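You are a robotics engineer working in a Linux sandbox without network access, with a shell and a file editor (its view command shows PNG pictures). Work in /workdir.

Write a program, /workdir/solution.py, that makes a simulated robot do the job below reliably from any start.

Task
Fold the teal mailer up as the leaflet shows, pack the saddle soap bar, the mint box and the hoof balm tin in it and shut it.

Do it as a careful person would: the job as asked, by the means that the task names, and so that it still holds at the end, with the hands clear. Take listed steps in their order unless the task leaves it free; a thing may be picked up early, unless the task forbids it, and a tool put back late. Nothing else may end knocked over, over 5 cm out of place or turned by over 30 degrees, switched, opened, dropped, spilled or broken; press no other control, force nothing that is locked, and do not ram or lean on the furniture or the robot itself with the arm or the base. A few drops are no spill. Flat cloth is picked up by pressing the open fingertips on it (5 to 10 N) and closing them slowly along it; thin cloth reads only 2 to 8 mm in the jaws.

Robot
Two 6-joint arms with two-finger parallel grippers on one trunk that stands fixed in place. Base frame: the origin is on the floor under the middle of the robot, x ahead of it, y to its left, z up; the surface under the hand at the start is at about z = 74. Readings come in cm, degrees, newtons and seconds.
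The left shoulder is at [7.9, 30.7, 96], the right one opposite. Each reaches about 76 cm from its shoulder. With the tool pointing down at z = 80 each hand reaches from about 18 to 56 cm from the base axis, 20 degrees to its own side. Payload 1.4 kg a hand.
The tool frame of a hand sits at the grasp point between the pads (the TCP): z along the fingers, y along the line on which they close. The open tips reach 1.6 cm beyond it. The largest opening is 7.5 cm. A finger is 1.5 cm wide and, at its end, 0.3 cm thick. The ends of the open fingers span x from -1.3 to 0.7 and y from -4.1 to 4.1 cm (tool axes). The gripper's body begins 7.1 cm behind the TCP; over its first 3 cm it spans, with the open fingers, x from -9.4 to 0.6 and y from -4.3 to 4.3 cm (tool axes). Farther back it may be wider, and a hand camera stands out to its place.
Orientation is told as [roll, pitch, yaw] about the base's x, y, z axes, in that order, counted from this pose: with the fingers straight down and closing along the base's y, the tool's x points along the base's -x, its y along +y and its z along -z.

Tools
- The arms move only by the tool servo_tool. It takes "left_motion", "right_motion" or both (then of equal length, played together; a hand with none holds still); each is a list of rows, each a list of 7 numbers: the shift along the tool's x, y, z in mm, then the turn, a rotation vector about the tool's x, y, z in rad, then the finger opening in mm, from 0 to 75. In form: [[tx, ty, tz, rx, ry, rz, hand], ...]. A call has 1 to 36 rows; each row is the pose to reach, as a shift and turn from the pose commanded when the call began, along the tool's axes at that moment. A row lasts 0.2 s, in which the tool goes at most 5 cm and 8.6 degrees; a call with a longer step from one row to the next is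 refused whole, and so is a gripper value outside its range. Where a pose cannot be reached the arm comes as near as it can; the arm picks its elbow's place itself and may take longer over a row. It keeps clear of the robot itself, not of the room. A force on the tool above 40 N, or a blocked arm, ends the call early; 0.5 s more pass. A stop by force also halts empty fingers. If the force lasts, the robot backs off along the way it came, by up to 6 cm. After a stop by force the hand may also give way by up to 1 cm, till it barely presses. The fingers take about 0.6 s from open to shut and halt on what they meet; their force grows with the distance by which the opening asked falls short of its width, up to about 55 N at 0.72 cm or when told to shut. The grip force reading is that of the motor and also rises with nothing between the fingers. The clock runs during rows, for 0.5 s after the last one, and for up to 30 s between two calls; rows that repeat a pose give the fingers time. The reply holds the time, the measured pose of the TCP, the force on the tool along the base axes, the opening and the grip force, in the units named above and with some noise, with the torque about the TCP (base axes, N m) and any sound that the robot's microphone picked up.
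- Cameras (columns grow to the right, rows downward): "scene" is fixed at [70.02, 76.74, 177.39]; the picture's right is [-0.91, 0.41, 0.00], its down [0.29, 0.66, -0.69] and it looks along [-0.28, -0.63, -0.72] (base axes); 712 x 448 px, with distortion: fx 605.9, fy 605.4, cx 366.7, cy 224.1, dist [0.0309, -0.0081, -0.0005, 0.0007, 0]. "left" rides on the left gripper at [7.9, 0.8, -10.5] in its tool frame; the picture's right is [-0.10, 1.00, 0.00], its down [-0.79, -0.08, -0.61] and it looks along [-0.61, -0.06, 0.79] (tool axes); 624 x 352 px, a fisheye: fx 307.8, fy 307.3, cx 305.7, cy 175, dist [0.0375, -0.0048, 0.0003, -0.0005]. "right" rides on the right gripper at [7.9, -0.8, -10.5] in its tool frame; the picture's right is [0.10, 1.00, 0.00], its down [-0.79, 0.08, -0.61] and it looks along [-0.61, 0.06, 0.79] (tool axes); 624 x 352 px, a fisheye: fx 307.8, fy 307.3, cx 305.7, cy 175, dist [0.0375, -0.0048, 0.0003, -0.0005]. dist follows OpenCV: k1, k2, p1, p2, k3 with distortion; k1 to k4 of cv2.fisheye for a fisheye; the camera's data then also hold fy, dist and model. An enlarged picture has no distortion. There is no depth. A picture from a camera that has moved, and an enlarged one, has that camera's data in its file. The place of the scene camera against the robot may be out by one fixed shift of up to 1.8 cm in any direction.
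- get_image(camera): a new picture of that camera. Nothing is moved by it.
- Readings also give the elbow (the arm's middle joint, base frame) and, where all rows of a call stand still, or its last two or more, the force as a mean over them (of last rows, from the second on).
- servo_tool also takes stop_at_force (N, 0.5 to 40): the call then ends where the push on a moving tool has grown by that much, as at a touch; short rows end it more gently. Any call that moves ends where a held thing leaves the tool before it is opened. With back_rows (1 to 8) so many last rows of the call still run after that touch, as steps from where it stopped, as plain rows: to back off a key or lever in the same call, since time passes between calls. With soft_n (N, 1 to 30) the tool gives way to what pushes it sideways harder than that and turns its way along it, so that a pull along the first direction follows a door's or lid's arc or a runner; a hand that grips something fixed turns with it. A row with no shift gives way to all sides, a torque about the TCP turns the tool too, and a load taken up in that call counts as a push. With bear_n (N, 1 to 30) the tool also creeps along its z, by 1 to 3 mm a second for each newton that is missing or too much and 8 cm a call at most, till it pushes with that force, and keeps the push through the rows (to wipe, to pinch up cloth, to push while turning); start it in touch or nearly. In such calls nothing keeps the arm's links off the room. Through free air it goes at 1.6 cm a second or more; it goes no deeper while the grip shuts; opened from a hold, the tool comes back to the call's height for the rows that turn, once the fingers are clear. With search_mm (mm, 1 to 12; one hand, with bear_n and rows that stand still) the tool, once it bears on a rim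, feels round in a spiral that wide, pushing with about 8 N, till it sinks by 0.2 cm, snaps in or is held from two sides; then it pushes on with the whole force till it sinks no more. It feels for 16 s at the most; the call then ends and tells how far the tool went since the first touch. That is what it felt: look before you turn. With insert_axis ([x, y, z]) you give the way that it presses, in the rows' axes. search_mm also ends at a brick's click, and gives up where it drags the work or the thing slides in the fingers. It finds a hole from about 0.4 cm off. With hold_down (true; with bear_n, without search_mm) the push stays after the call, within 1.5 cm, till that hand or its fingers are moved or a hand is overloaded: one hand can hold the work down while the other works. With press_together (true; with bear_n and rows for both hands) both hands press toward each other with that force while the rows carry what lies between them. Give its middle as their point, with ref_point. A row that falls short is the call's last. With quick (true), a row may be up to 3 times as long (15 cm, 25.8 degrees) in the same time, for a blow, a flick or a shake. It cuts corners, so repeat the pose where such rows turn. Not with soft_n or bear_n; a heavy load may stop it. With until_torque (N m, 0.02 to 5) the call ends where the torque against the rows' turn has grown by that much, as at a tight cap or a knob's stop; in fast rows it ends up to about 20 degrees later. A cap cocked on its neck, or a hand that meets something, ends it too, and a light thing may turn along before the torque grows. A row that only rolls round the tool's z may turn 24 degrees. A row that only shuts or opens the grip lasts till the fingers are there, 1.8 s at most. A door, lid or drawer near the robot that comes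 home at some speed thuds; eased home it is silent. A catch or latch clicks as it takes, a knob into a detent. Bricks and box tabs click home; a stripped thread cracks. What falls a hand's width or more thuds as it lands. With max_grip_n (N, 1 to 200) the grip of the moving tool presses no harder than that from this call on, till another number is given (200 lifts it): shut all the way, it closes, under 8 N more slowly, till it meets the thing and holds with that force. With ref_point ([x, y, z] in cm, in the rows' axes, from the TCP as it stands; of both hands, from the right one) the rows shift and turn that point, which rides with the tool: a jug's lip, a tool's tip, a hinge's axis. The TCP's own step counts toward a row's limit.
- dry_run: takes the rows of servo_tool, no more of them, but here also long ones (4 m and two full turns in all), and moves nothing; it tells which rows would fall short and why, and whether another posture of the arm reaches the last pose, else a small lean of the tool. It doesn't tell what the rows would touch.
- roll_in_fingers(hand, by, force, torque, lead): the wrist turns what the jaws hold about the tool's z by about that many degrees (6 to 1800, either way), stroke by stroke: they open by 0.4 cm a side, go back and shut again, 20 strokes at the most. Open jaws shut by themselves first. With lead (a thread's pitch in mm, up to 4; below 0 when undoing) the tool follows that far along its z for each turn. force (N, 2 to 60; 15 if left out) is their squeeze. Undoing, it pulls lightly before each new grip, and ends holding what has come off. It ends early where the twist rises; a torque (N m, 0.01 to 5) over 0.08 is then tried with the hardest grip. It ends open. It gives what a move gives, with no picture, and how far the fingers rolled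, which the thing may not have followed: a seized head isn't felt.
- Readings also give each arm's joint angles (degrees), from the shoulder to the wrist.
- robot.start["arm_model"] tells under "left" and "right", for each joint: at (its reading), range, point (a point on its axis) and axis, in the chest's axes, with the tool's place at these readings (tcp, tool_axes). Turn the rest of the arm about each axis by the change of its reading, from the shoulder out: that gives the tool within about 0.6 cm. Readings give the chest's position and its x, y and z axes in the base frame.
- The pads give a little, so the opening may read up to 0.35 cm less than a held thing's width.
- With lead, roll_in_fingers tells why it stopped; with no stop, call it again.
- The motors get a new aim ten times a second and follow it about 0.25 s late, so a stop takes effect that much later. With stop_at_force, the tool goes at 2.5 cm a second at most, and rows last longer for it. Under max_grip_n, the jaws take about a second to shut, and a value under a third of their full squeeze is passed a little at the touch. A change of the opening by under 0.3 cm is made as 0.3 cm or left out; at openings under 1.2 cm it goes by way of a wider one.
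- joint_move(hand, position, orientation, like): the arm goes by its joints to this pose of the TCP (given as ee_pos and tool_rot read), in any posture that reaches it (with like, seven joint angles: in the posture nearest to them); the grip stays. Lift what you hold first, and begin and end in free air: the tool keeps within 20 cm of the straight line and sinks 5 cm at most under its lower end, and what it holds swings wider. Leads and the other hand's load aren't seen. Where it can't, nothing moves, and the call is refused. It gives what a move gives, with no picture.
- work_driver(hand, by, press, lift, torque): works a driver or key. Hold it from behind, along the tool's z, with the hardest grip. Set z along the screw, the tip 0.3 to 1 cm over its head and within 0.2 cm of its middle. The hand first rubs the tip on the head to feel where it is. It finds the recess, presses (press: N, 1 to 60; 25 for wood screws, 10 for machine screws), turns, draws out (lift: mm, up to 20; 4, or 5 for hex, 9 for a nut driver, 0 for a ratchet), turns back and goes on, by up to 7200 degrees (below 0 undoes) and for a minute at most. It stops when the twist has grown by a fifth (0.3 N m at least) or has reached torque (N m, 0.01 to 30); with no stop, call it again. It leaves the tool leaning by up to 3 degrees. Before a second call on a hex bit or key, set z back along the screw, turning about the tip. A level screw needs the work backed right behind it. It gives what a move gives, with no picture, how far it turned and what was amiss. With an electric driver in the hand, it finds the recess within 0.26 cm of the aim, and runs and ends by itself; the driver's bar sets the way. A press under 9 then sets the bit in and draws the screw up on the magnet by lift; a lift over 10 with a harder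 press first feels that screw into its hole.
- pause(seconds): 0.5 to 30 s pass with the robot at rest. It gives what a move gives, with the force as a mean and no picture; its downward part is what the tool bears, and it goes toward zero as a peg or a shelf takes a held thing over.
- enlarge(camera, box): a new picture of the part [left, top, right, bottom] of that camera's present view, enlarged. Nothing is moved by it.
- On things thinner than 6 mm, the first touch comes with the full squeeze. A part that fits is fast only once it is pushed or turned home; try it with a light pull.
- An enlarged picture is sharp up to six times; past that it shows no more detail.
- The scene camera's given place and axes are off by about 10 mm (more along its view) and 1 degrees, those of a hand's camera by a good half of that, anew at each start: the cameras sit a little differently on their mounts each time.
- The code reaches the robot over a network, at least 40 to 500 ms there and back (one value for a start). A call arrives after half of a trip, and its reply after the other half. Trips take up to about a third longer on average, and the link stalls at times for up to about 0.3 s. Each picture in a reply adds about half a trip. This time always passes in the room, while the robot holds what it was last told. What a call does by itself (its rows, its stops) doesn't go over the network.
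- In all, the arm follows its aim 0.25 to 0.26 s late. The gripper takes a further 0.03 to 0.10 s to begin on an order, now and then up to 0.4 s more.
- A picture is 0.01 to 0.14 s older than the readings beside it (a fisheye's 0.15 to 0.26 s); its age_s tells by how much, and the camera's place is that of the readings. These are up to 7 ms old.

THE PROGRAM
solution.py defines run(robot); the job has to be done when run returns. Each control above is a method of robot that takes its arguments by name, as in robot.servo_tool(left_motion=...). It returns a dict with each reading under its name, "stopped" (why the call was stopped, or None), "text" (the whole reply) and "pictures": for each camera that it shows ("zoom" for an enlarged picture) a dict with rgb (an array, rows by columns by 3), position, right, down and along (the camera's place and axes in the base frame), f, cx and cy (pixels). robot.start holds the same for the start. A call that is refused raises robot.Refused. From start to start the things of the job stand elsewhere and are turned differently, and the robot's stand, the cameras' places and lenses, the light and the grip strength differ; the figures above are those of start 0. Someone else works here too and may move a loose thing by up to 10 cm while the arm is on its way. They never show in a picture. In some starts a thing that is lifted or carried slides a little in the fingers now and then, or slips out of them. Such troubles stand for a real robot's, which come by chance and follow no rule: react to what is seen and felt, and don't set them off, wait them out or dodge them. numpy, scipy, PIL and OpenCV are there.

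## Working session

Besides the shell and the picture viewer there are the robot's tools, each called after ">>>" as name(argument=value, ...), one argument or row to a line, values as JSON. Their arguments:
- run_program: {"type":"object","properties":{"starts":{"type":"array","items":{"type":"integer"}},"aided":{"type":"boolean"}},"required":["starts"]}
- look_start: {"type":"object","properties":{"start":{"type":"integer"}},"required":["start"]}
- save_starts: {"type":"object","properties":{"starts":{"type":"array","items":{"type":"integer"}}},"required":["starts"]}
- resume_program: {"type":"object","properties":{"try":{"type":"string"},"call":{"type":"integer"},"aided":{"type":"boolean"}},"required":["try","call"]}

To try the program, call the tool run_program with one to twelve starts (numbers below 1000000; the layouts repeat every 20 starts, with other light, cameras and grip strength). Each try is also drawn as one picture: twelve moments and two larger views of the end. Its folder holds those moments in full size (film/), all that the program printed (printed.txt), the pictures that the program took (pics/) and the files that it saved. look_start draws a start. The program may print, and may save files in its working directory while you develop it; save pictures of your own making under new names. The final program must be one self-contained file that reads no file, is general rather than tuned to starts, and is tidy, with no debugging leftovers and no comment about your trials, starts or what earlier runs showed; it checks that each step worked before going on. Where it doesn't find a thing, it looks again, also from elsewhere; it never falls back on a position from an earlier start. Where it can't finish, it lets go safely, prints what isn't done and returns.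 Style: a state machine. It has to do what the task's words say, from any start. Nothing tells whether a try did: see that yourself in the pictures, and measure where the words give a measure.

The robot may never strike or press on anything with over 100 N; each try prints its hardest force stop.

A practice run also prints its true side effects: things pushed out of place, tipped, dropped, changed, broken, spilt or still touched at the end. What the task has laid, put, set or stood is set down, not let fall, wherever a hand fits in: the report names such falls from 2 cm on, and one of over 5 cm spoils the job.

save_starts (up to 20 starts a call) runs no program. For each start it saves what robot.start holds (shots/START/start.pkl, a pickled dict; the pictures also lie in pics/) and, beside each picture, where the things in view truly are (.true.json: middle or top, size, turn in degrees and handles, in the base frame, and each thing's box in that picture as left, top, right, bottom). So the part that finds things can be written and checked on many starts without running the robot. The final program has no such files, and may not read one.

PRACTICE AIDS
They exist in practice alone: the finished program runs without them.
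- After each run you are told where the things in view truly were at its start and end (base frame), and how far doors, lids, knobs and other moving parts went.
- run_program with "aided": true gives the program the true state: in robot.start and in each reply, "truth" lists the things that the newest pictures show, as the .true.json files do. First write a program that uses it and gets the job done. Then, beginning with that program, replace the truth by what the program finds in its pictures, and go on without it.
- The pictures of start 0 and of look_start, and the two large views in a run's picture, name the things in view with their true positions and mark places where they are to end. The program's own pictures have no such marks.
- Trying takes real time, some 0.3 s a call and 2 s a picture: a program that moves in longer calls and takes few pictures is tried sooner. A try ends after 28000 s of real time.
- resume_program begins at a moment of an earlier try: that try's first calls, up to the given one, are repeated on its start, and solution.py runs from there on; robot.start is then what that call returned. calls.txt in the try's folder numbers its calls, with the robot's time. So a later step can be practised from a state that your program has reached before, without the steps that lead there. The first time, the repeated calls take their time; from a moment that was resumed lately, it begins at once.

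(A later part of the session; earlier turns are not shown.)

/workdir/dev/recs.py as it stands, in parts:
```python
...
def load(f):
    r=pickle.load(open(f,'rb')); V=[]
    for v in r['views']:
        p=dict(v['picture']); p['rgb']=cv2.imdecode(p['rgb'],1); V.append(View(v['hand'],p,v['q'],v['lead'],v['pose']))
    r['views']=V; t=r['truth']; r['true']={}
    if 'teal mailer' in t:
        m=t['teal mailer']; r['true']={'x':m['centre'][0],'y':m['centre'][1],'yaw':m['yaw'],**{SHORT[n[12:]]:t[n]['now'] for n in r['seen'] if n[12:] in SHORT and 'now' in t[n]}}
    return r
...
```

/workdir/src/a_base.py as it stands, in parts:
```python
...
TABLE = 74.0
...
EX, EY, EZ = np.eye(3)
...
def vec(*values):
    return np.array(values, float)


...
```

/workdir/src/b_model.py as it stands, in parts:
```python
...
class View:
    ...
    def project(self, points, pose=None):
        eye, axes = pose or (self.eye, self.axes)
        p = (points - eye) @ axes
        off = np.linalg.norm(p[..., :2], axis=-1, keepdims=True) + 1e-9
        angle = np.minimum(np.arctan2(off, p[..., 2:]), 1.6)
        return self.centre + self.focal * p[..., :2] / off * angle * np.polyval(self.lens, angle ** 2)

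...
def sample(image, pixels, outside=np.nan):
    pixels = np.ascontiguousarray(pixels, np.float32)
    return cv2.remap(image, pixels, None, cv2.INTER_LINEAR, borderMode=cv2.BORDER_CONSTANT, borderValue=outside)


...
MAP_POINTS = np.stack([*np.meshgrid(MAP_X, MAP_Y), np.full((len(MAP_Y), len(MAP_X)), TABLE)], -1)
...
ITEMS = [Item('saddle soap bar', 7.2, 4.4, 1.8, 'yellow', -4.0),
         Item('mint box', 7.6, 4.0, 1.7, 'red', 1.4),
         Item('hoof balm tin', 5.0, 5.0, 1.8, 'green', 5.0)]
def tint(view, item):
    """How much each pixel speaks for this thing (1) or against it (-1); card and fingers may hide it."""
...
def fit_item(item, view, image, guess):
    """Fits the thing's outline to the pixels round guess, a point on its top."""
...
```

>>> run_program(
  starts=[7,2],
  aided=true,
)

```text
start 7: the program ran to its end; ended at 1077 s after 431 calls; force stops 0; side effects: none; picture: runs/083_start7/film.png
truly, at the start (base frame, cm): teal mailer middle [38.3, -1.0, 74.1], turned -90.0 degrees; saddle soap bar middle [64.7, 21.2, 74.9], turned -48.0 degrees; teal mailer inside top [38.7, -1.0, 74.3], turned -90.0 degrees; mint box middle [52.5, 30.1, 74.8], turned 78.0 degrees; hoof balm tin middle [36.5, -51.7, 74.9], turned 162.0 degrees; teal mailer right front ear middle [30.0, -12.2, 74.1], turned to -0.0 degrees (shut 90.0, open 0.0); teal mailer right outer wall middle [38.2, -13.5, 74.1], turned to -0.0 degrees (shut 90.0, open 0.0); teal mailer right wall top middle [38.2, -17.0, 74.1], turned to -0.0 degrees (shut 90.0, open 0.0); teal mailer left front ear middle [30.2, 10.3, 74.1], turned to -0.0 degrees (shut 90.0, open 0.0); teal mailer front wall middle [30.0, -1.0, 74.1], turned to 0.0 degrees (shut 90.0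, open 0.0); teal mailer right inner wall middle [38.2, -20.4, 74.1], turned to -0.0 degrees (shut 90.0, open 0.0); teal mailer left outer wall middle [38.3, 11.5, 74.1], turned to -0.0 degrees (shut 90.0, open 0.0); teal mailer left wall top middle [38.3, 15.0, 74.1], turned to -0.0 degrees (shut 90.0, open 0.0); teal mailer left inner wall middle [38.4, 18.4, 74.1], turned to -0.0 degrees (shut 90.0, open 0.0); teal mailer right back ear middle [46.4, -12.3, 74.1], turned to 0.0 degrees (shut 90.0, open 0.0); teal mailer left back ear middle [46.5, 10.2, 74.1], turned to 0.0 degrees (shut 90.0, open 0.0)
truly, at the end (base frame, cm): teal mailer middle [39.3, -0.2, 74.1], turned -91.0 degrees; saddle soap bar middle [64.7, 21.2, 74.9], turned -48.0 degrees; teal mailer inside top [39.7, -0.2, 74.3], turned -91.0 degrees; mint box middle [52.5, 30.1, 74.8], turned 78.0 degrees; hoof balm tin middle [36.5, -51.7, 74.9], turned 162.0 degrees; teal mailer left wall top middle [39.4, 8.8, 80.5], turned to 80.5 degrees (shut 90.0, open 0.0); teal mailer right wall top middle [39.2, -9.2, 80.5], turned to 81.5 degrees (shut 90.0, open 0.0); teal mailer right lid wing middle [47.6, -10.8, 84.3], turned to 8.1 degrees (shut 90.0, open 0.0); teal mailer left lid wing middle [48.2, 10.2, 84.0], turned to -1.3 degrees (shut 90.0, open 0.0); teal mailer left outer wall middle [39.4, 9.2, 77.3], turned to 89.6 degrees (shut 90.0, open 0.0); teal mailer right outer wall middle [39.2, -9.5, 77.3], turned to 89.6 degrees (shut 90.0, open 0.0); teal mailer left inner wall middle [39.4, 8.5, 77.5], turned to 98.8 degrees (shut 90.0, open 0.0); teal mailer right inner wall middle [39.2, -8.8, 77.5], turned to 97.8 degrees (shut 90.0, open 0.0); teal mailer front wall middle [34.2, -0.1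, 77.3], turned to 89.7 degrees (shut 90.0, open 0.0); teal mailer lid middle [48.0, -0.3, 84.1], turned to -43.1 degrees (shut 90.0, open 0.0); teal mailer back wall middle [44.5, -0.2, 77.3], turned to 89.2 degrees (shut 90.0, open 0.0)
truly, parts that move: teal mailer right front ear turns from 90 (shut) to 0 (open) degrees: -0 at the start, -52.9 to 171.5 on the way, 89.5 at the end; teal mailer right outer wall turns from 90 (shut) to 0 (open) degrees: -0 at the start, -0 to 90.4 on the way, 89.6 at the end; teal mailer right wall top turns from 90 (shut) to 0 (open) degrees: -0 at the start, -0 to 98.1 on the way, 81.5 at the end; teal mailer left front ear turns from 90 (shut) to 0 (open) degrees: -0 at the start, -52.9 to 166.6 on the way, 89.5 at the end; teal mailer front wall turns from 90 (shut) to 0 (open) degrees: 0 at the start, 0 to 153.4 on the way, 89.7 at the end; teal mailer right inner wall turns from 90 (shut) to 0 (open) degrees: -0 at the start, -0 to 105.2 on the way, 97.8 at the end; teal mailer left outer wall turns from 90 (shut) to 0 (open) degrees: -0 at the start, -0 to 90.6 on the way, 89.6 at the end; teal mailer left wall top turns from 90 (shut) to 0 (open) degrees: -0 at the start, -0 to 99.3 on the way, 80.5 at the end

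start 2: the program ran to its end; ended at 1098 s after 436 calls; force stops 0; side effects: none; picture: runs/083_start2/film.png
truly, at the start (base frame, cm): teal mailer middle [34.2, 9.2, 74.1], turned -88.0 degrees; saddle soap bar middle [41.1, 51.0, 74.9], turned 147.0 degrees; teal mailer inside top [34.6, 9.2, 74.3], turned -88.0 degrees; mint box middle [48.9, 35.1, 74.8], turned 125.0 degrees; hoof balm tin middle [42.7, -18.8, 74.9], turned -44.0 degrees; teal mailer right front ear middle [26.5, -2.4, 74.1], turned to -0.0 degrees (shut 90.0, open 0.0); teal mailer right outer wall middle [34.7, -3.3, 74.1], turned to -0.0 degrees (shut 90.0, open 0.0); teal mailer front wall middle [26.0, 8.8, 74.1], turned to 0.0 degrees (shut 90.0, open 0.0); teal mailer right wall top middle [34.8, -6.8, 74.1], turned to -0.0 degrees (shut 90.0, open 0.0); teal mailer left inner wall middle [33.5, 28.5, 74.1], turned to -0.0 degrees (shut 90.0, open 0.0); teal mailer left wall top middle [33.6, 25.1, 74.1], turned to -0.0 degrees (shut 90.0, open 0.0); teal mailer right inner wall middle [35.0, -10.2, 74.1], turned to -0.0 degrees (shut 90.0, open 0.0); teal mailer left outer wall middle [33.8, 21.6, 74.1], turned to -0.0 degrees (shut 90.0, open 0.0); teal mailer left front ear middle [25.7, 20.1, 74.1], turned to -0.0 degrees (shut 90.0, open 0.0); teal mailer right back ear middle [42.8, -1.8, 74.1], turned to 0.0 degrees (shut 90.0, open 0.0); teal mailer left back ear middle [42.0, 20.7, 74.1], turned to 0.0 degrees (shut 90.0, open 0.0)
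truly, at the end (base frame, cm): teal mailer middle [38.9, -1.0, 74.1], turned -91.0 degrees; saddle soap bar middle [39.4, 3.9, 75.2], turned -180.0 degrees; teal mailer inside top [39.3, -1.0, 74.3], turned -91.0 degrees; mint box middle [40.0, -0.3, 75.1], turned 180.0 degrees; hoof balm tin middle [38.7, -4.9, 75.2], turned 32.0 degrees; teal mailer left lid wing middle [42.4, 7.2, 85.6], turned to 89.5 degrees (shut 90.0, open 0.0); teal mailer right lid wing middle [44.2, -11.5, 85.4], turned to 7.6 degrees (shut 90.0, open 0.0); teal mailer right wall top middle [38.8, -10.0, 80.5], turned to 80.9 degrees (shut 90.0, open 0.0); teal mailer left wall top middle [39.0, 8.1, 80.5], turned to 80.3 degrees (shut 90.0, open 0.0); teal mailer right outer wall middle [38.8, -10.3, 77.3], turned to 89.6 degrees (shut 90.0, open 0.0); teal mailer right inner wall middle [38.8, -9.6, 77.5], turned to 98.3 degrees (shut 90.0, open 0.0); teal mailer left outer wall middle [39.0, 8.4, 77.3], turned to 89.6 degrees (shut 90.0, open 0.0); teal mailer left inner wall middle [39.0, 7.7, 77.5], turned to 98.9 degrees (shut 90.0, open 0.0); teal mailer tuck flap middle [44.4, -1.0, 93.1], turned to 19.9 degrees (shut 90.0, open 0.0); teal mailer lid middle [44.6, -1.0, 85.4], turned to -5.0 degrees (shut 90.0, open 0.0); teal mailer front wall middle [33.8, -0.9, 77.3], turned to 89.4 degrees (shut 90.0, open 0.0)
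truly, parts that move: teal mailer right front ear turns from 90 (shut) to 0 (open) degrees: -0 at the start, -48.1 to 167.6 on the way, 89.5 at the end; teal mailer right outer wall turns from 90 (shut) to 0 (open) degrees: -0 at the start, -0.1 to 90.6 on the way, 89.6 at the end; teal mailer front wall turns from 90 (shut) to 0 (open) degrees: 0 at the start, 0 to 152.1 on the way, 89.4 at the end; teal mailer right wall top turns from 90 (shut) to 0 (open) degrees: -0 at the start, -0 to 99.2 on the way, 80.9 at the end; teal mailer left inner wall turns from 90 (shut) to 0 (open) degrees: -0 at the start, -0 to 104.1 on the way, 98.9 at the end; teal mailer left wall top turns from 90 (shut) to 0 (open) degrees: -0 at the start, -0 to 99.3 on the way, 80.3 at the end; teal mailer right inner wall turns from 90 (shut) to 0 (open) degrees: -0 at the start, -0 to 105.4 on the way, 98.3 at the end; teal mailer left outer wall turns from 90 (shut) to 0 (open) degrees: -0 at the start, -0 to 90.6 on the way, 89.6 at the end
```

```bash
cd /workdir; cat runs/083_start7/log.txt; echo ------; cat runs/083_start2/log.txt
```

```text
0 t0 survey
  cal 9 of 10 M(38.5,-1.0,-90)  off [ 0.19 -0.   -0.03]
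  find soap [65.05 21.15] 131 f0.76 err [ 0.35 -0.05]
  find mint [52.6 29.9] 80 f0.85 err [ 0.1 -0.2]
  find balm [ 36.8  -51.35] 0 f0.82 err [0.3  0.35]
  places M(38.5,0.0,-90)  M(38.5,0.0,-90)  right
16 t28 calibrate
  cal 18 of 18 M(38.1,-0.9,-90)  off [-0.18  0.13  0.16]
  saw a0.88 M(38.2,-0.9,-90)  | [ 0.05 -0.05 -0.02] 
59 t113 crease
  saw a0.94 M(37.8,-0.3,-90) front=19 back=36 lfe=3 rw=10 | [ 0.13 -0.05  0.03] 
88 t194 back_wall
  saw a0.94 M(37.9,-0.5,-90) front=18 back=88 lid=-38 lfe=4 lbe=-41 rfe=3 rbe=-40 rw=8 | [ 0.07 -0.06  0.61] 
105 t250 front_wall
  saw a0.94 M(38.1,-0.6,-90) front=90 back=89 lid=-40 lfe=-27 lbe=-39 lt=5 rfe=-27 rbe=-38 rw=8 ri=4 | [ 0.22 -0.01 -0.11] 
117 t297 ears left
  saw a0.88 M(38.8,-0.6,-90) front=88 back=80 lid=-42 lfe=99 lbe=100 lt=4 rfe=-28 rbe=-37 rw=8 ri=5 | [ 0.2  -0.01  0.67] 
137 t364 ears right
  saw a0.85 M(39.7,-0.5,-90) front=88 back=68 lid=-43 lfe=101 lbe=100 lw=-3 lt=3 rfe=105 rbe=89 rw=7 ri=4 | [ 0.27 -0.05  0.02] rfe+5
157 t431 side right
   ! 180 stopped in row 8 (right hand): the held thing left the tool; the commanded pose is now the measured one ['stopped in row 8 (right hand): the held thing left the tool; the commanded pose is now the measured one']
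   ! 182 None ['heard: click']
  saw a0.81 M(40.4,0.2,-88) front=89 back=89 lid=-44 lfe=102 lbe=101 rfe=90 rbe=90 rw=7 ro=90 rt=90 ri=90 | [ 0.12 -0.03  0.35] lfe+5 rt+8 ri-8
186 t516 side left
   ! 206 stopped in row 8 (left hand): the held thing left the tool; the commanded pose is now the measured one ['stopped in row 8 (left hand): the held thing left the tool; the commanded pose is now the measured one']
   ! 208 None ['heard: click']
  saw a0.83 M(41.1,-0.3,-89) front=89 back=90 lid=-43 lfe=90 lbe=90 lo=90 lt=90 li=90 rfe=90 rbe=90 rw=7 ro=90 rt=90 ri=90 | [0.2  0.04 0.38] lt+10 li-9 rt+8 ri-8
212 t593 shift
  saw a0.81 M(39.3,-0.0,-90) front=89 back=90 lid=-44 lfe=90 lbe=90 lo=90 lt=90 li=90 rfe=90 rbe=90 rw=7 ro=90 rt=90 ri=90 | [0.2  0.03 0.52] lt+10 li-9 rt+8 ri-8
222 t617 pack saddle soap bar
  find soap [64.5  21.45] 133 f0.74 err [-0.2   0.25]
  find soap None
  find soap [64.8  21.55] 130 f0.69 err [0.1  0.35]
  find soap [64.5  21.45] 132 f0.74 err [-0.2   0.25]
  find soap None
  find soap [64.8  21.55] 130 f0.72 err [0.1  0.35]
  find soap [64.5 21.5] 133 f0.72 err [-0.2  0.3]
  find soap None
  find soap [64.8 21.6] 131 f0.69 err [0.1 0.4]
  find soap [64.5  21.45] 133 f0.73 err [-0.2   0.25]
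  find soap None
  find soap [64.8  21.55] 130 f0.70 err [0.1  0.35]
  find soap [64.5  21.45] 133 f0.72 err [-0.2   0.25]
  find soap None
  find soap [64.75 21.55] 131 f0.70 err [0.05 0.35]
  find soap [64.5  21.45] 133 f0.73 err [-0.2   0.25]
  find soap None
pack saddle soap bar - the saddle soap bar could not be taken
  saw a0.84 M(39.3,-0.1,-90) front=89 back=90 lid=-44 lfe=90 lbe=90 lo=90 lt=90 li=90 rfe=90 rbe=90 rw=7 ro=90 rt=90 ri=90 | [ 0.18 -0.    0.58] lt+10 li-9 rt+8 ri-8
272 t728 pack saddle soap bar
  find soap [64.7  21.55] 131 f0.69 err [0.   0.35]
  find soap [64.5 21.4] 133 f0.73 err [-0.2  0.2]
  find soap None
  find soap [64.8  21.55] 131 f0.69 err [0.1  0.35]
  find soap [64.5  21.45] 133 f0.72 err [-0.2   0.25]
  find soap None
  find soap [64.75 21.6 ] 130 f0.70 err [0.05 0.4 ]
  find soap [64.5  21.45] 133 f0.73 err [-0.2   0.25]
  find soap None
  find soap [64.8 21.5] 130 f0.70 err [0.1 0.3]
  find soap [64.5  21.45] 132 f0.72 err [-0.2   0.25]
  find soap None
  find soap [64.85 21.6 ] 131 f0.70 err [0.15 0.4 ]
  find soap [64.5 21.5] 134 f0.71 err [-0.2  0.3]
  find soap None
  find soap [64.8  21.55] 131 f0.71 err [0.1  0.35]
  find soap [64.5  21.45] 132 f0.72 err [-0.2   0.25]
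  find soap None
pack saddle soap bar - the saddle soap bar could not be taken
  saw a0.86 M(39.3,-0.1,-90) front=89 back=90 lid=-44 lfe=90 lbe=90 lo=90 lt=90 li=90 rfe=90 rbe=90 rw=7 ro=90 rt=90 ri=90 | [ 0.19 -0.02  0.61] lt+10 li-9 rt+8 ri-8
325 t844 pack saddle soap bar
  find soap [64.65 21.6 ] 130 f0.69 err [-0.05  0.4 ]
  find soap [64.5  21.45] 133 f0.73 err [-0.2   0.25]
  find soap None
  find soap [64.8 21.5] 130 f0.70 err [0.1 0.3]
  find soap [64.5  21.45] 133 f0.73 err [-0.2   0.25]
  find soap None
  find soap [64.9  21.55] 131 f0.70 err [0.2  0.35]
  find soap [64.5 21.5] 133 f0.70 err [-0.2  0.3]
  find soap None
  find soap [64.8  21.55] 130 f0.69 err [0.1  0.35]
  find soap [64.5 21.5] 133 f0.72 err [-0.2  0.3]
  find soap None
  find soap [64.8 21.5] 130 f0.71 err [0.1 0.3]
  find soap [64.5  21.45] 132 f0.73 err [-0.2   0.25]
  find soap None
  find soap [64.8  21.55] 130 f0.70 err [0.1  0.35]
  find soap [64.5  21.45] 133 f0.73 err [-0.2   0.25]
  find soap None
pack saddle soap bar - the saddle soap bar could not be taken
  saw a0.85 M(39.3,-0.1,-90) front=90 back=90 lid=-43 lfe=90 lbe=90 lo=90 lt=90 li=90 rfe=90 rbe=90 rw=7 ro=90 rt=90 ri=90 | [0.18 0.   0.62] lt+10 li-9 rt+8 ri-8
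378 t960 pack saddle soap bar
  find soap [64.7 21.6] 131 f0.70 err [0.  0.4]
  find soap [64.5  21.45] 133 f0.71 err [-0.2   0.25]
  find soap None
  find soap [64.85 21.55] 131 f0.71 err [0.15 0.35]
  find soap [64.5 21.5] 133 f0.73 err [-0.2  0.3]
  find soap None
  find soap [64.85 21.55] 131 f0.71 err [0.15 0.35]
  find soap [64.55 21.45] 134 f0.73 err [-0.15  0.25]
  find soap None
  find soap [64.75 21.55] 130 f0.70 err [0.05 0.35]
  find soap [64.5  21.45] 133 f0.73 err [-0.2   0.25]
  find soap None
  find soap [64.85 21.55] 131 f0.69 err [0.15 0.35]
  find soap [64.5 21.5] 134 f0.74 err [-0.2  0.3]
  find soap None
  find soap [64.8 21.6] 132 f0.70 err [0.1 0.4]
  find soap [64.55 21.45] 133 f0.72 err [-0.15  0.25]
  find soap None
pack saddle soap bar - the saddle soap bar could not be taken
  saw a0.86 M(39.3,-0.1,-90) front=90 back=90 lid=-44 lfe=90 lbe=90 lo=90 lt=90 li=90 rfe=90 rbe=90 rw=7 ro=90 rt=90 ri=90 | [0.19 0.02 0.59] lt+10 li-9 rt+8 ri-8
Not done: pack saddle soap bar and what follows it.
end 431 t1076
------
0 t0 survey
  cal 8 of 10 M(35.3,9.0,-88)  off [ 1.09 -0.24 -0.04]
  find soap [42.5 50.9] 147 f0.75 err [ 1.4 -0.1]
  find mint [50.15 34.75] 124 f0.85 err [ 1.25 -0.35]
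  find balm [ 43.3  -18.85] 0 f0.80 err [ 0.6  -0.05]
  places M(36.5,0.0,-90)  M(38.5,0.0,-90)  right
16 t23 park hoof balm tin
  find balm [ 43.5  -18.65] 0 f0.87 err [0.8  0.15]
  find balm [ 42.6 -23.6] 0 f0.79 err [0.7 0.3]
  find balm [ 42.8 -23.8] 0 f0.86 err [0.8 0.1]
  find balm [ 42.65 -23.75] 0 f0.83 err [0.65 0.15]
  find balm [ 50.85 -29.45] 0 f0.81 err [0.55 0.05]
35 t60 shift
  saw a0.87 M(36.9,2.3,-90)  | [-0.11  0.05 -0.33] 
42 t77 shift
  saw a0.85 M(36.9,0.8,-91)  | [-0.09  0.08 -0.7 ] 
49 t95 calibrate
  cal 18 of 18 M(36.5,0.9,-91)  off [ 0.61 -0.07 -0.52]
  saw a0.89 M(36.5,0.9,-91)  | [ 0.01 -0.02 -0.1 ] 
92 t172 crease
  saw a0.88 M(36.3,1.2,-91) front=19 back=36 lfe=4 lt=4 rw=13 | [-0.02 -0.05  0.67] 
121 t247 shift
  saw a0.93 M(38.1,0.3,-90) front=19 back=33 tuck=-3 lfe=3 lt=5 li=-3 rw=14 | [-0.02  0.01  0.01] 
128 t265 back_wall
  saw a0.91 M(38.2,0.0,-90) front=19 back=87 lid=-38 lfe=5 lbe=-38 lt=5 li=-4 rfe=3 rbe=-38 rw=12 | [ 0.03 -0.02  0.36] 
145 t318 front_wall
  saw a0.89 M(38.5,-0.0,-90) front=88 back=88 lid=-39 lfe=-23 lbe=-37 lt=5 rfe=-22 rbe=-37 rw=12 | [ 0.16 -0.03  0.54] lt+5
157 t362 ears left
  saw a0.85 M(39.0,-0.0,-90) front=88 back=80 lid=-41 lfe=99 lbe=95 lt=4 rfe=-23 rbe=-35 rw=11 ro=-3 rt=3 ri=3 | [ 0.09 -0.05  0.27] 
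177 t423 ears right
  saw a0.85 M(39.5,0.1,-90) front=89 back=67 lid=-42 lfe=100 lbe=96 lt=4 rfe=101 rbe=91 rw=9 rt=4 | [ 0.13 -0.03 -0.03] 
197 t485 side right
   ! 220 stopped in row 7 (right hand): the held thing left the tool; the commanded pose is now the measured one ['stopped in row 7 (right hand): the held thing left the tool; the commanded pose is now the measured one']
   ! 222 None ['heard: click']
  saw a0.79 M(40.1,0.8,-89) front=89 back=90 lid=-43 lfe=102 lbe=98 lo=-3 lt=5 rfe=90 rbe=90 rw=10 ro=90 rt=90 ri=90 | [ 0.06 -0.06  0.59] rt+10 ri-9
226 t565 side left
   ! 246 stopped in row 7 (left hand): the held thing left the tool; the commanded pose is now the measured one ['stopped in row 7 (left hand): the held thing left the tool; the commanded pose is now the measured one']
   ! 248 None ['heard: click']
  saw a0.82 M(40.9,0.0,-89) front=89 back=90 lid=-43 lfe=90 lbe=90 lo=90 lt=90 li=90 rfe=90 rbe=90 rw=11 ro=90 rt=90 ri=90 | [ 0.1  -0.13  0.26] lt+10 li-9 rt+10 ri-9
252 t637 shift
  saw a0.80 M(39.0,0.0,-91) front=89 back=90 lid=-43 lfe=90 lbe=90 lo=90 lt=90 li=90 rfe=90 rbe=90 rw=11 ro=90 rt=90 ri=90 | [ 0.08 -0.02 -0.11] lt+10 li-9 rt+10 ri-9
262 t659 pack saddle soap bar
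  find soap [42.1 50.8] 146 f0.87 err [ 1.  -0.2]
  find soap [42.05 50.8 ] 146 f0.89 err [ 0.95 -0.2 ]
  find soap [-4.55  1.02] -2 f0.88 err [ 0.75 -0.15]
  saw a0.77 M(39.2,0.3,-92) front=89 back=90 lid=-48 lfe=90 lbe=90 lo=90 lt=90 li=90 rfe=90 rbe=90 rw=10 ro=90 rt=90 ri=90 | [ 0.04 -0.06 -0.02] lt+10 li-9 rt+10 ri-9
280 t702 pack mint box
  find mint [50.5  33.35] 140 f0.83 err [ 0.7  -0.35]
  find mint [50.6 33.5] 140 f0.89 err [ 0.8 -0.2]
  find mint [50.45 33.55] 140 f0.91 err [ 0.65 -0.15]
  find mint [0.82 1.58] -2 f0.86 err [ 0.8 -0.2]
  saw a0.73 M(39.4,0.3,-91) front=89 back=90 lid=-50 lfe=90 lbe=90 lo=90 lt=90 li=90 rfe=90 rbe=90 rw=10 ro=90 rt=90 ri=90 | [ 0.03 -0.07  0.47] lt+10 li-9 rt+10 ri-9
300 t745 pack hoof balm tin
  find balm [ 50.6 -29.6] 0 f0.79 err [ 0.3 -0.1]
  find balm [ 50.4  -29.55] 0 f0.76 err [ 0.1  -0.05]
  find balm [ 4.46 -0.31] 0 f0.68 err [0.55 0.2 ]
  saw a0.75 M(39.3,-0.6,-90) front=89 back=90 lid=-49 lfe=90 lbe=90 lo=90 lt=90 li=90 rfe=90 rbe=90 rw=11 ro=90 rt=90 ri=90 | [ 0.1  -0.09  0.19] lt+10 li-9 rt+9 ri-9
323 t794 tuck
  saw a0.77 M(40.3,-1.0,-91) front=89 back=91 lid=-10 tuck=35 lfe=90 lbe=90 lw=91 lo=90 lt=90 li=90 rfe=90 rbe=90 rw=8 ro=90 rt=90 ri=90 | [ 0.11 -0.13  0.3 ] lt+10 li-9 rt+9 ri-9
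357 t886 tuck
  saw a0.82 M(41.1,-1.5,-92) front=89 back=91 lid=-8 tuck=11 lfe=90 lbe=90 lw=92 lo=90 lt=90 li=90 rfe=90 rbe=90 rw=7 ro=90 rt=90 ri=90 | [ 0.1  -0.1   0.11] lt+10 li-9 rt+9 ri-8
380 t949 shift
  saw a0.82 M(39.2,-0.4,-91) front=89 back=91 lid=-8 tuck=11 lfe=90 lbe=90 lw=92 lo=90 lt=90 li=90 rfe=90 rbe=90 rw=7 ro=90 rt=90 ri=90 | [ 0.14 -0.02  0.24] lt+10 li-9 rt+9 ri-8
390 t970 tuck
  saw a0.79 M(39.3,-0.8,-91) front=89 back=90 lid=-6 tuck=22 lfe=90 lbe=90 lw=92 lo=90 lt=90 li=90 rfe=90 rbe=90 rw=8 ro=90 rt=90 ri=90 | [ 0.03 -0.08  0.27] lt+10 li-9 rt+9 ri-8
413 t1034 tuck
  saw a0.81 M(39.6,-1.2,-91) front=89 back=90 lid=-6 tuck=21 lfe=90 lbe=90 lw=91 lo=90 lt=90 li=90 rfe=90 rbe=90 rw=8 ro=90 rt=90 ri=90 | [ 0.12 -0.08  0.71] lt+10 li-9 rt+9 ri-8
Not done: tuck and what follows it.
end 436 t1098
```

```bash
cd /workdir && ls runs/083_start7/ | head -50; cat dev/lk.py; ls runs/083_start2/film | head -20
```

```text
calls.txt
ck_016.pkl
ck_059.pkl
ck_088.pkl
ck_105.pkl
ck_117.pkl
ck_137.pkl
ck_157.pkl
ck_186.pkl
ck_212.pkl
ck_222.pkl
ck_272.pkl
ck_325.pkl
ck_378.pkl
ck_431.pkl
film
film.png
log.txt
pics
printed.txt
rec_015_cal.pkl
rec_016_findh.pkl
rec_016_findm.pkl
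rec_016_finds.pkl
rec_055_cal.pkl
rec_059_look.pkl
rec_088_look.pkl
rec_105_look.pkl
rec_117_look.pkl
rec_137_look.pkl
rec_157_look.pkl
rec_186_look.pkl
rec_212_look.pkl
rec_222_look.pkl
rec_225_finds.pkl
rec_227_finds.pkl
rec_231_finds.pkl
rec_233_finds.pkl
rec_235_finds.pkl
rec_239_finds.pkl
rec_241_finds.pkl
rec_243_finds.pkl
rec_247_finds.pkl
rec_249_finds.pkl
rec_251_finds.pkl
rec_255_finds.pkl
rec_257_finds.pkl
rec_259_finds.pkl
rec_263_finds.pkl
rec_265_finds.pkl
exec(open('/workdir/dev/recs.py').read())
I=[];L=[]
for a in sys.argv[1:]:
    for f in sorted(glob.glob(f'/workdir/runs/{a}*.pkl')):
        r=load(f); print(f[-30:],{abbr(k):v for k,v in r['true'].items()}); I+=[draw(v,None,1.25) for v in r['views']]; L+=[f[-22:-4]]*len(r['views'])
montage(I,'/workdir/view/a.png',2,1,L)
00_0s.png
01_41s.png
02_77s.png
03_123s.png
04_180s.png
05_258s.png
06_362s.png
07_509s.png
08_712s.png
09_833s.png
10_981s.png
11_1098s.png
```

View /workdir/runs/083_start2/film.png

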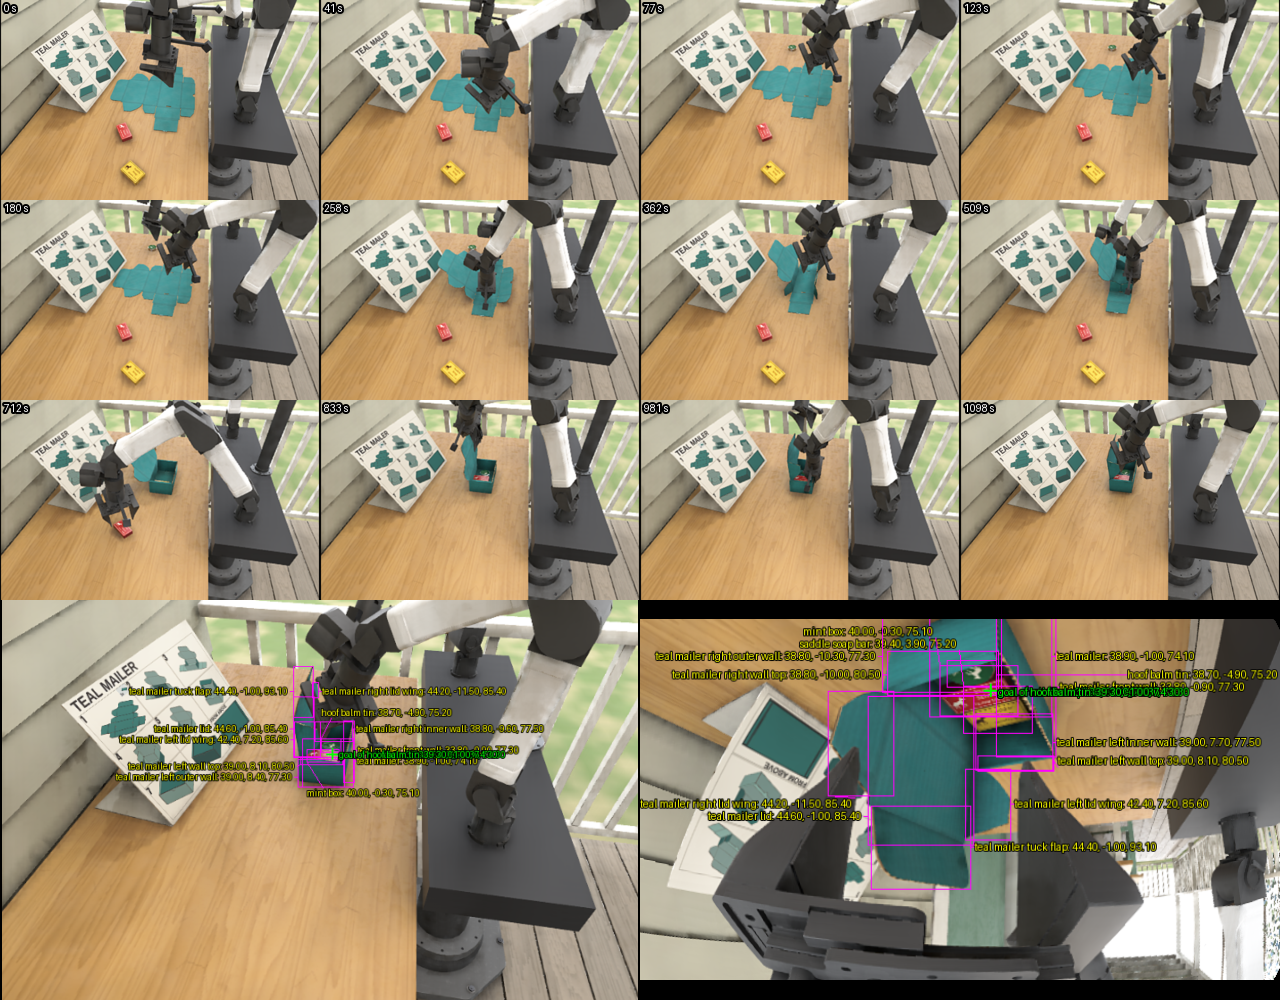

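```bash
cd /workdir && export OMP_NUM_THREADS=1 && python3 dev/lk.py 083_start7/rec_225 083_start7/rec_227 083_start2/rec_26[57] ; sed -n '/def tint/,$p' src/b_model.py
```

```text
s/083_start7/rec_225_finds.pkl {'x': 39.3, 'y': -0.2, 'yaw': -91.0, 'ro': 89.6, 'lo': 89.6, 'rbe': 89.5, 'lbe': 89.5, 'tuck': 0.0, 'lt': 80.5, 'ri': 97.8, 'lw': -1.3, 'rw': 8.1, 'rfe': 89.5, 'rt': 81.5}
s/083_start7/rec_227_finds.pkl {'x': 39.3, 'y': -0.2, 'yaw': -91.0, 'ro': 89.6, 'li': 98.8, 'lo': 89.6, 'rbe': 89.5, 'lbe': 89.5, 'tuck': 0.0, 'ri': 97.8, 'lw': -1.3, 'rw': 8.1, 'rfe': 89.5, 'rt': 81.5}
s/083_start2/rec_265_finds.pkl {'x': 38.3, 'y': 0.1, 'yaw': -90.0, 'rbe': 89.5, 'front': 89.7, 'tuck': 0.0, 'lt': 79.9, 'back': 89.2, 'ri': 99.1, 'rw': 10.8, 'lid': -42.2, 'ro': 89.6, 'rfe': 89.5, 'rt': 80.1}
s/083_start2/rec_267_finds.pkl {'x': 38.3, 'y': 0.1, 'yaw': -90.0, 'rbe': 89.5, 'front': 89.7, 'tuck': 0.0, 'lt': 79.9, 'back': 89.2, 'ri': 99.1, 'rw': 10.8, 'lid': -42.2, 'ro': 89.6, 'rfe': 89.5, 'rt': 80.1}
def tint(view, item):
    """How much each pixel speaks for this thing (1) or against it (-1); card and fingers may hide it."""
    red, green, blue = np.moveaxis(np.log(cv2.GaussianBlur(view.rgb.astype(np.float32), (0, 0), 0.7) + 4), -1, 0)
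    reddish, yellowish = red - green, green - blue
    card = (view.teal > 0.3) & (blue - red > 0.65 * (green - red))
    shown = {'yellow': (yellowish - 2 * reddish > 0.28) & (reddish > -0.08) & (yellowish > 0.55),
             'red': (reddish - yellowish > 0.1) & (reddish > 0.3),
             'green': (reddish + yellowish < 0.24) & ~card & (view.hidden < 0.5)}[item.colour]
    shown = cv2.morphologyEx(shown.astype(np.uint8), cv2.MORPH_CLOSE, np.ones((5, 5), np.uint8))
    return np.select([shown > 0, view.hidden > 0.5, card], [1, 0, -0.2], -1).astype(np.float32)


def beside_item(item, places, points):
    """How far points (level, n, 2) lie outside the thing, seen from above, for each of its places (x, y, heading)."""
    x, y = np.moveaxis(points[:, None] - places[:, None, :2], -1, 0)
    if item.length == item.width:
        return np.hypot(x[0], y[0]) - item.width / 2        # a tin's wall mirrors the table: only its top counts
    cos, sin = cosd(places[:, 2:]), sind(places[:, 2:])
    return np.maximum(np.abs(cos * x + sin * y) - item.length / 2, np.abs(cos * y - sin * x) - item.width / 2).min(0)


def fit_item(item, view, image, guess):
    """Fits the thing's outline to the pixels round guess, a point on its top."""
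    distance = np.linalg.norm(guess - view.eye)
    offsets = np.linspace(-8, 8, 80) * view.focal[0] / distance
    pixels = view.project(guess) + np.stack(np.meshgrid(offsets, offsets), -1)
    rays, depths = view.rays(pixels.reshape(-1, 2)), guess[2] - view.eye[2] - np.linspace(0, item.height, 4)
    points = (view.eye + depths[:, None, None] * rays / np.minimum(rays[:, 2:], -0.05))[..., :2]
    near = np.linalg.norm(points[0] - guess[:2], axis=1) < 8
    points, votes = points[:, near], sample(image, pixels, 0).ravel()[near]

    def best(places):
        return places[(np.clip(0.5 - beside_item(item, places, points) / 0.25, 0, 1) @ votes).argmax()]

    around = np.stack(np.meshgrid(*[vec(0, -1, 1)] * 3), -1).reshape(-1, 3)
    place = best(np.array([vec(*guess[:2], heading) + 1.2 * step for heading in range(0, 180, 15) for step in around[::3]]))
    for size in (0.8, 0.4, 0.4, 0.2, 0.2, 0.1, 0.1, 0.05):
        place = best(place + around * size * vec(1, 1, 15))
    beside = beside_item(item, place[None], points)[0]
    inside, ring = votes[beside < 0], votes[(beside > 0.6) & (beside < 2)]
    fit = inside.sum() / (len(inside) + 1) - 1.5 * (ring > 0.5).sum() / ((np.abs(ring) > 0.1).sum() + 1) - distance / 300
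    return Spot(vec(*place[:2], guess[2] - item.height), place[2], fit)


def find_item(item, views, allowed, floor=0.0):
    """Where the thing lies, among the points that allowed() lets pass, by the view that shows it best; or None."""
    top, spots = MAP_POINTS + (floor + item.height) * EZ, []
    for view in views:
        image = tint(view, item)
        disc = cv2.blur((sample(image, view.project(top), 0) > 0.5).astype(np.float32), (7, 7))
        promise = (disc - 2 * cv2.blur(disc, (25, 25))) * allowed(top)
        for _ in range(3):
            if promise.max() > 0.1:
                guess = top.reshape(-1, 3)[promise.argmax()]
                spots.append(fit_item(item, view, image, guess))
                promise[np.linalg.norm(top - guess, axis=-1) < 6] = 0
    return max((spot for spot in spots if spot.fit > 0.25 and allowed(spot.centre)), key=lambda spot: spot.fit, default=None)
```

View /workdir/view/a.png

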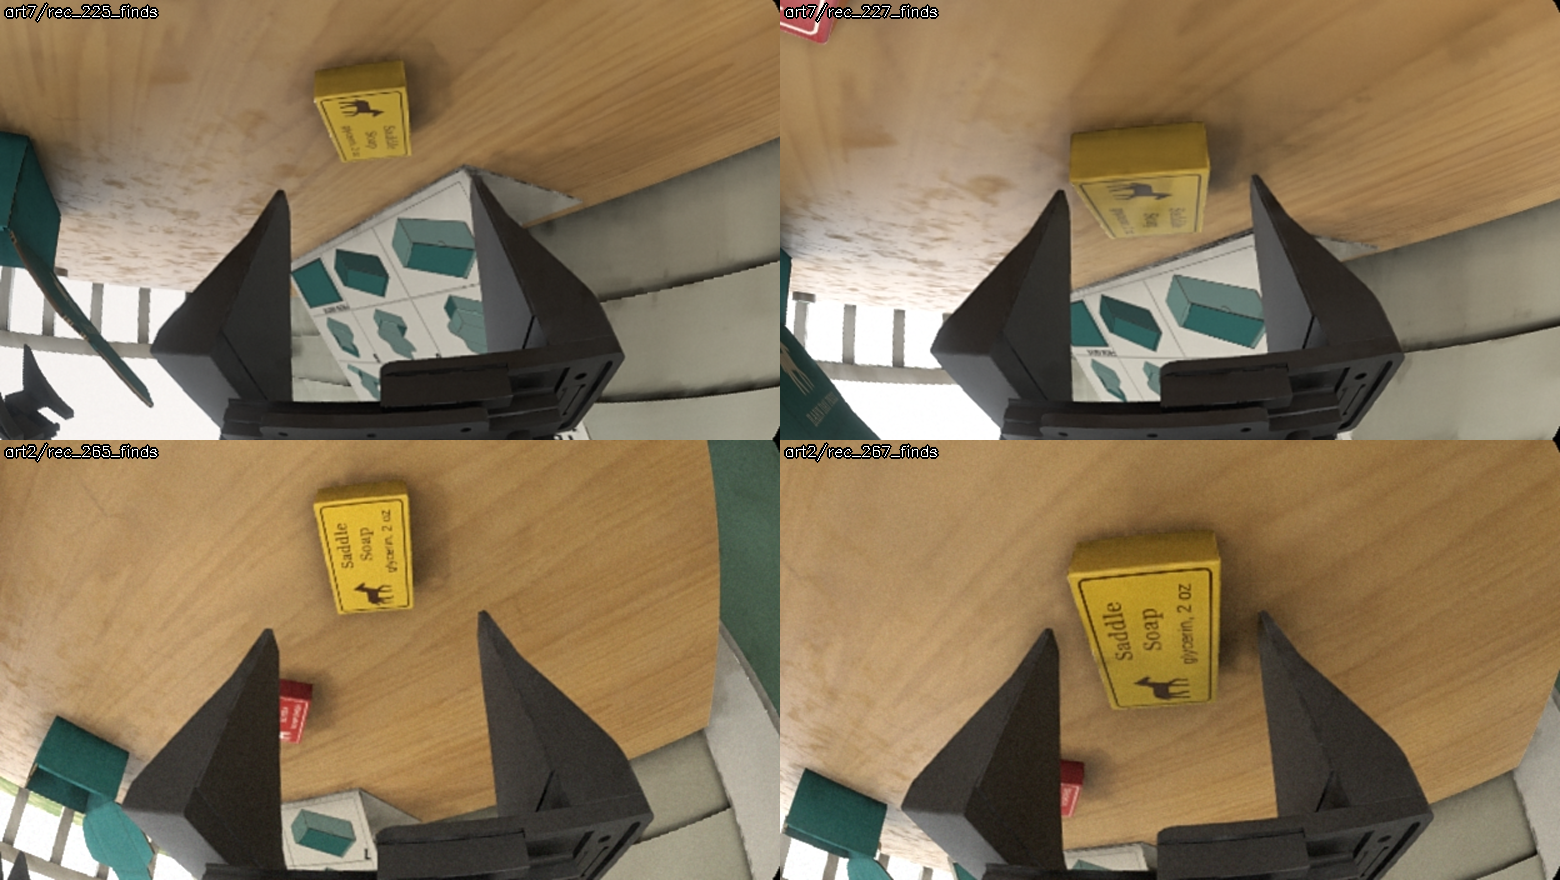

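```bash
cd /workdir && export OMP_NUM_THREADS=1 && cat dev/recs.py | head -40; cat > /tmp/t.py <<'E'
exec(open('/workdir/dev/recs.py').read())
r=load('/workdir/runs/083_start7/rec_227_finds.pkl'); v=r['views'][0]; item=ITEMS[0]
im=tint(v,item); print(v.eye, v.axes[:,2])
g=vec(64.5,21.45,TABLE+1.8); print(v.project(g)); s=fit_item(item,v,im,g); print(s)
top=MAP_POINTS+(item.height)*EZ
disc=cv2.blur((sample(im,v.project(top),0)>0.5).astype(np.float32),(7,7)); pr=disc-2*cv2.blur(disc,(25,25)); print(pr.max(), top.reshape(-1,3)[pr.argmax()], disc.max())
red, green, blue = np.moveaxis(np.log(cv2.GaussianBlur(v.rgb.astype(np.float32), (0, 0), 0.7) + 4), -1, 0)
for p in ((120,290),(150,262),(150,320),(175,325),(60,300),(150,150)): print(p,(red-green)[p],(green-blue)[p])
cv2.imwrite('/workdir/view/a.png',np.hstack([v.rgb[...,::-1],np.repeat(((im+1)*127).astype(np.uint8)[...,None],3,2)]))
E
python3 /tmp/t.py
```

```text
exec(open('/workdir/dev/lab.py').read())
import pickle,sys,os,time
sys.path.insert(0,'/workdir/dev'); from montage import montage
SHORT={'front wall':'front','back wall':'back','lid':'lid','tuck flap':'tuck'}
for _h in HANDS: SHORT.update({f'{_h} front ear':f'{_h} front ear',f'{_h} back ear':f'{_h} back ear',f'{_h} lid wing':f'{_h} wing',f'{_h} outer wall':f'{_h} outer',f'{_h} wall top':f'{_h} top',f'{_h} inner wall':f'{_h} inner'})
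def abbr(n): return ''.join(w[0] for w in n.split()) if ' ' in n else n
def brief(m): return f"M({m['x']:.1f},{m['y']:.1f},{m['yaw']:.0f}) "+' '.join(f"{abbr(k)}={m[k]:.0f}" for k in NAMES[1:] if abs(m[k])>2.5)
def load(f):
    r=pickle.load(open(f,'rb')); V=[]
    for v in r['views']:
        p=dict(v['picture']); p['rgb']=cv2.imdecode(p['rgb'],1); V.append(View(v['hand'],p,v['q'],v['lead'],v['pose']))
    r['views']=V; t=r['truth']; r['true']={}
    if 'teal mailer' in t:
        m=t['teal mailer']; r['true']={'x':m['centre'][0],'y':m['centre'][1],'yaw':m['yaw'],**{SHORT[n[12:]]:t[n]['now'] for n in r['seen'] if n[12:] in SHORT and 'now' in t[n]}}
    return r
def draw(v,m,z=1.3):
    im=cv2.resize(v.rgb[...,::-1],None,fx=z,fy=z,interpolation=cv2.INTER_CUBIC)
    if m is None: return im
    P=m.place(RIM_PANEL,RIM_POINT); px=v.project(P); d,_=m.cast(v.eye,unit(P-v.eye)); vis=d>np.linalg.norm(P-v.eye,axis=1)-.5
    for p in px[vis]: cv2.circle(im,tuple(int(c) for c in (p+.5)*z),1,(0,0,255),-1)
    return im
[55.66 32.58 80.41] [ 0.61 -0.73 -0.3 ]
[298.56 173.97]
Spot(centre=array([64.2 , 21.45, 74.  ]), heading=np.float64(131.25), fit=np.float64(0.020907772973800136))
0.598302 [61.  25.  75.8] 0.75510204
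(120, 290) 0.2509761 0.93498206
(150, 262) 0.17410135 0.5641923
(150, 320) 0.15406513 0.5855899
(175, 325) 0.11840773 0.4232087
(60, 300) 0.27397776 0.49594116
(150, 150) 0.1507597 0.24016905
```

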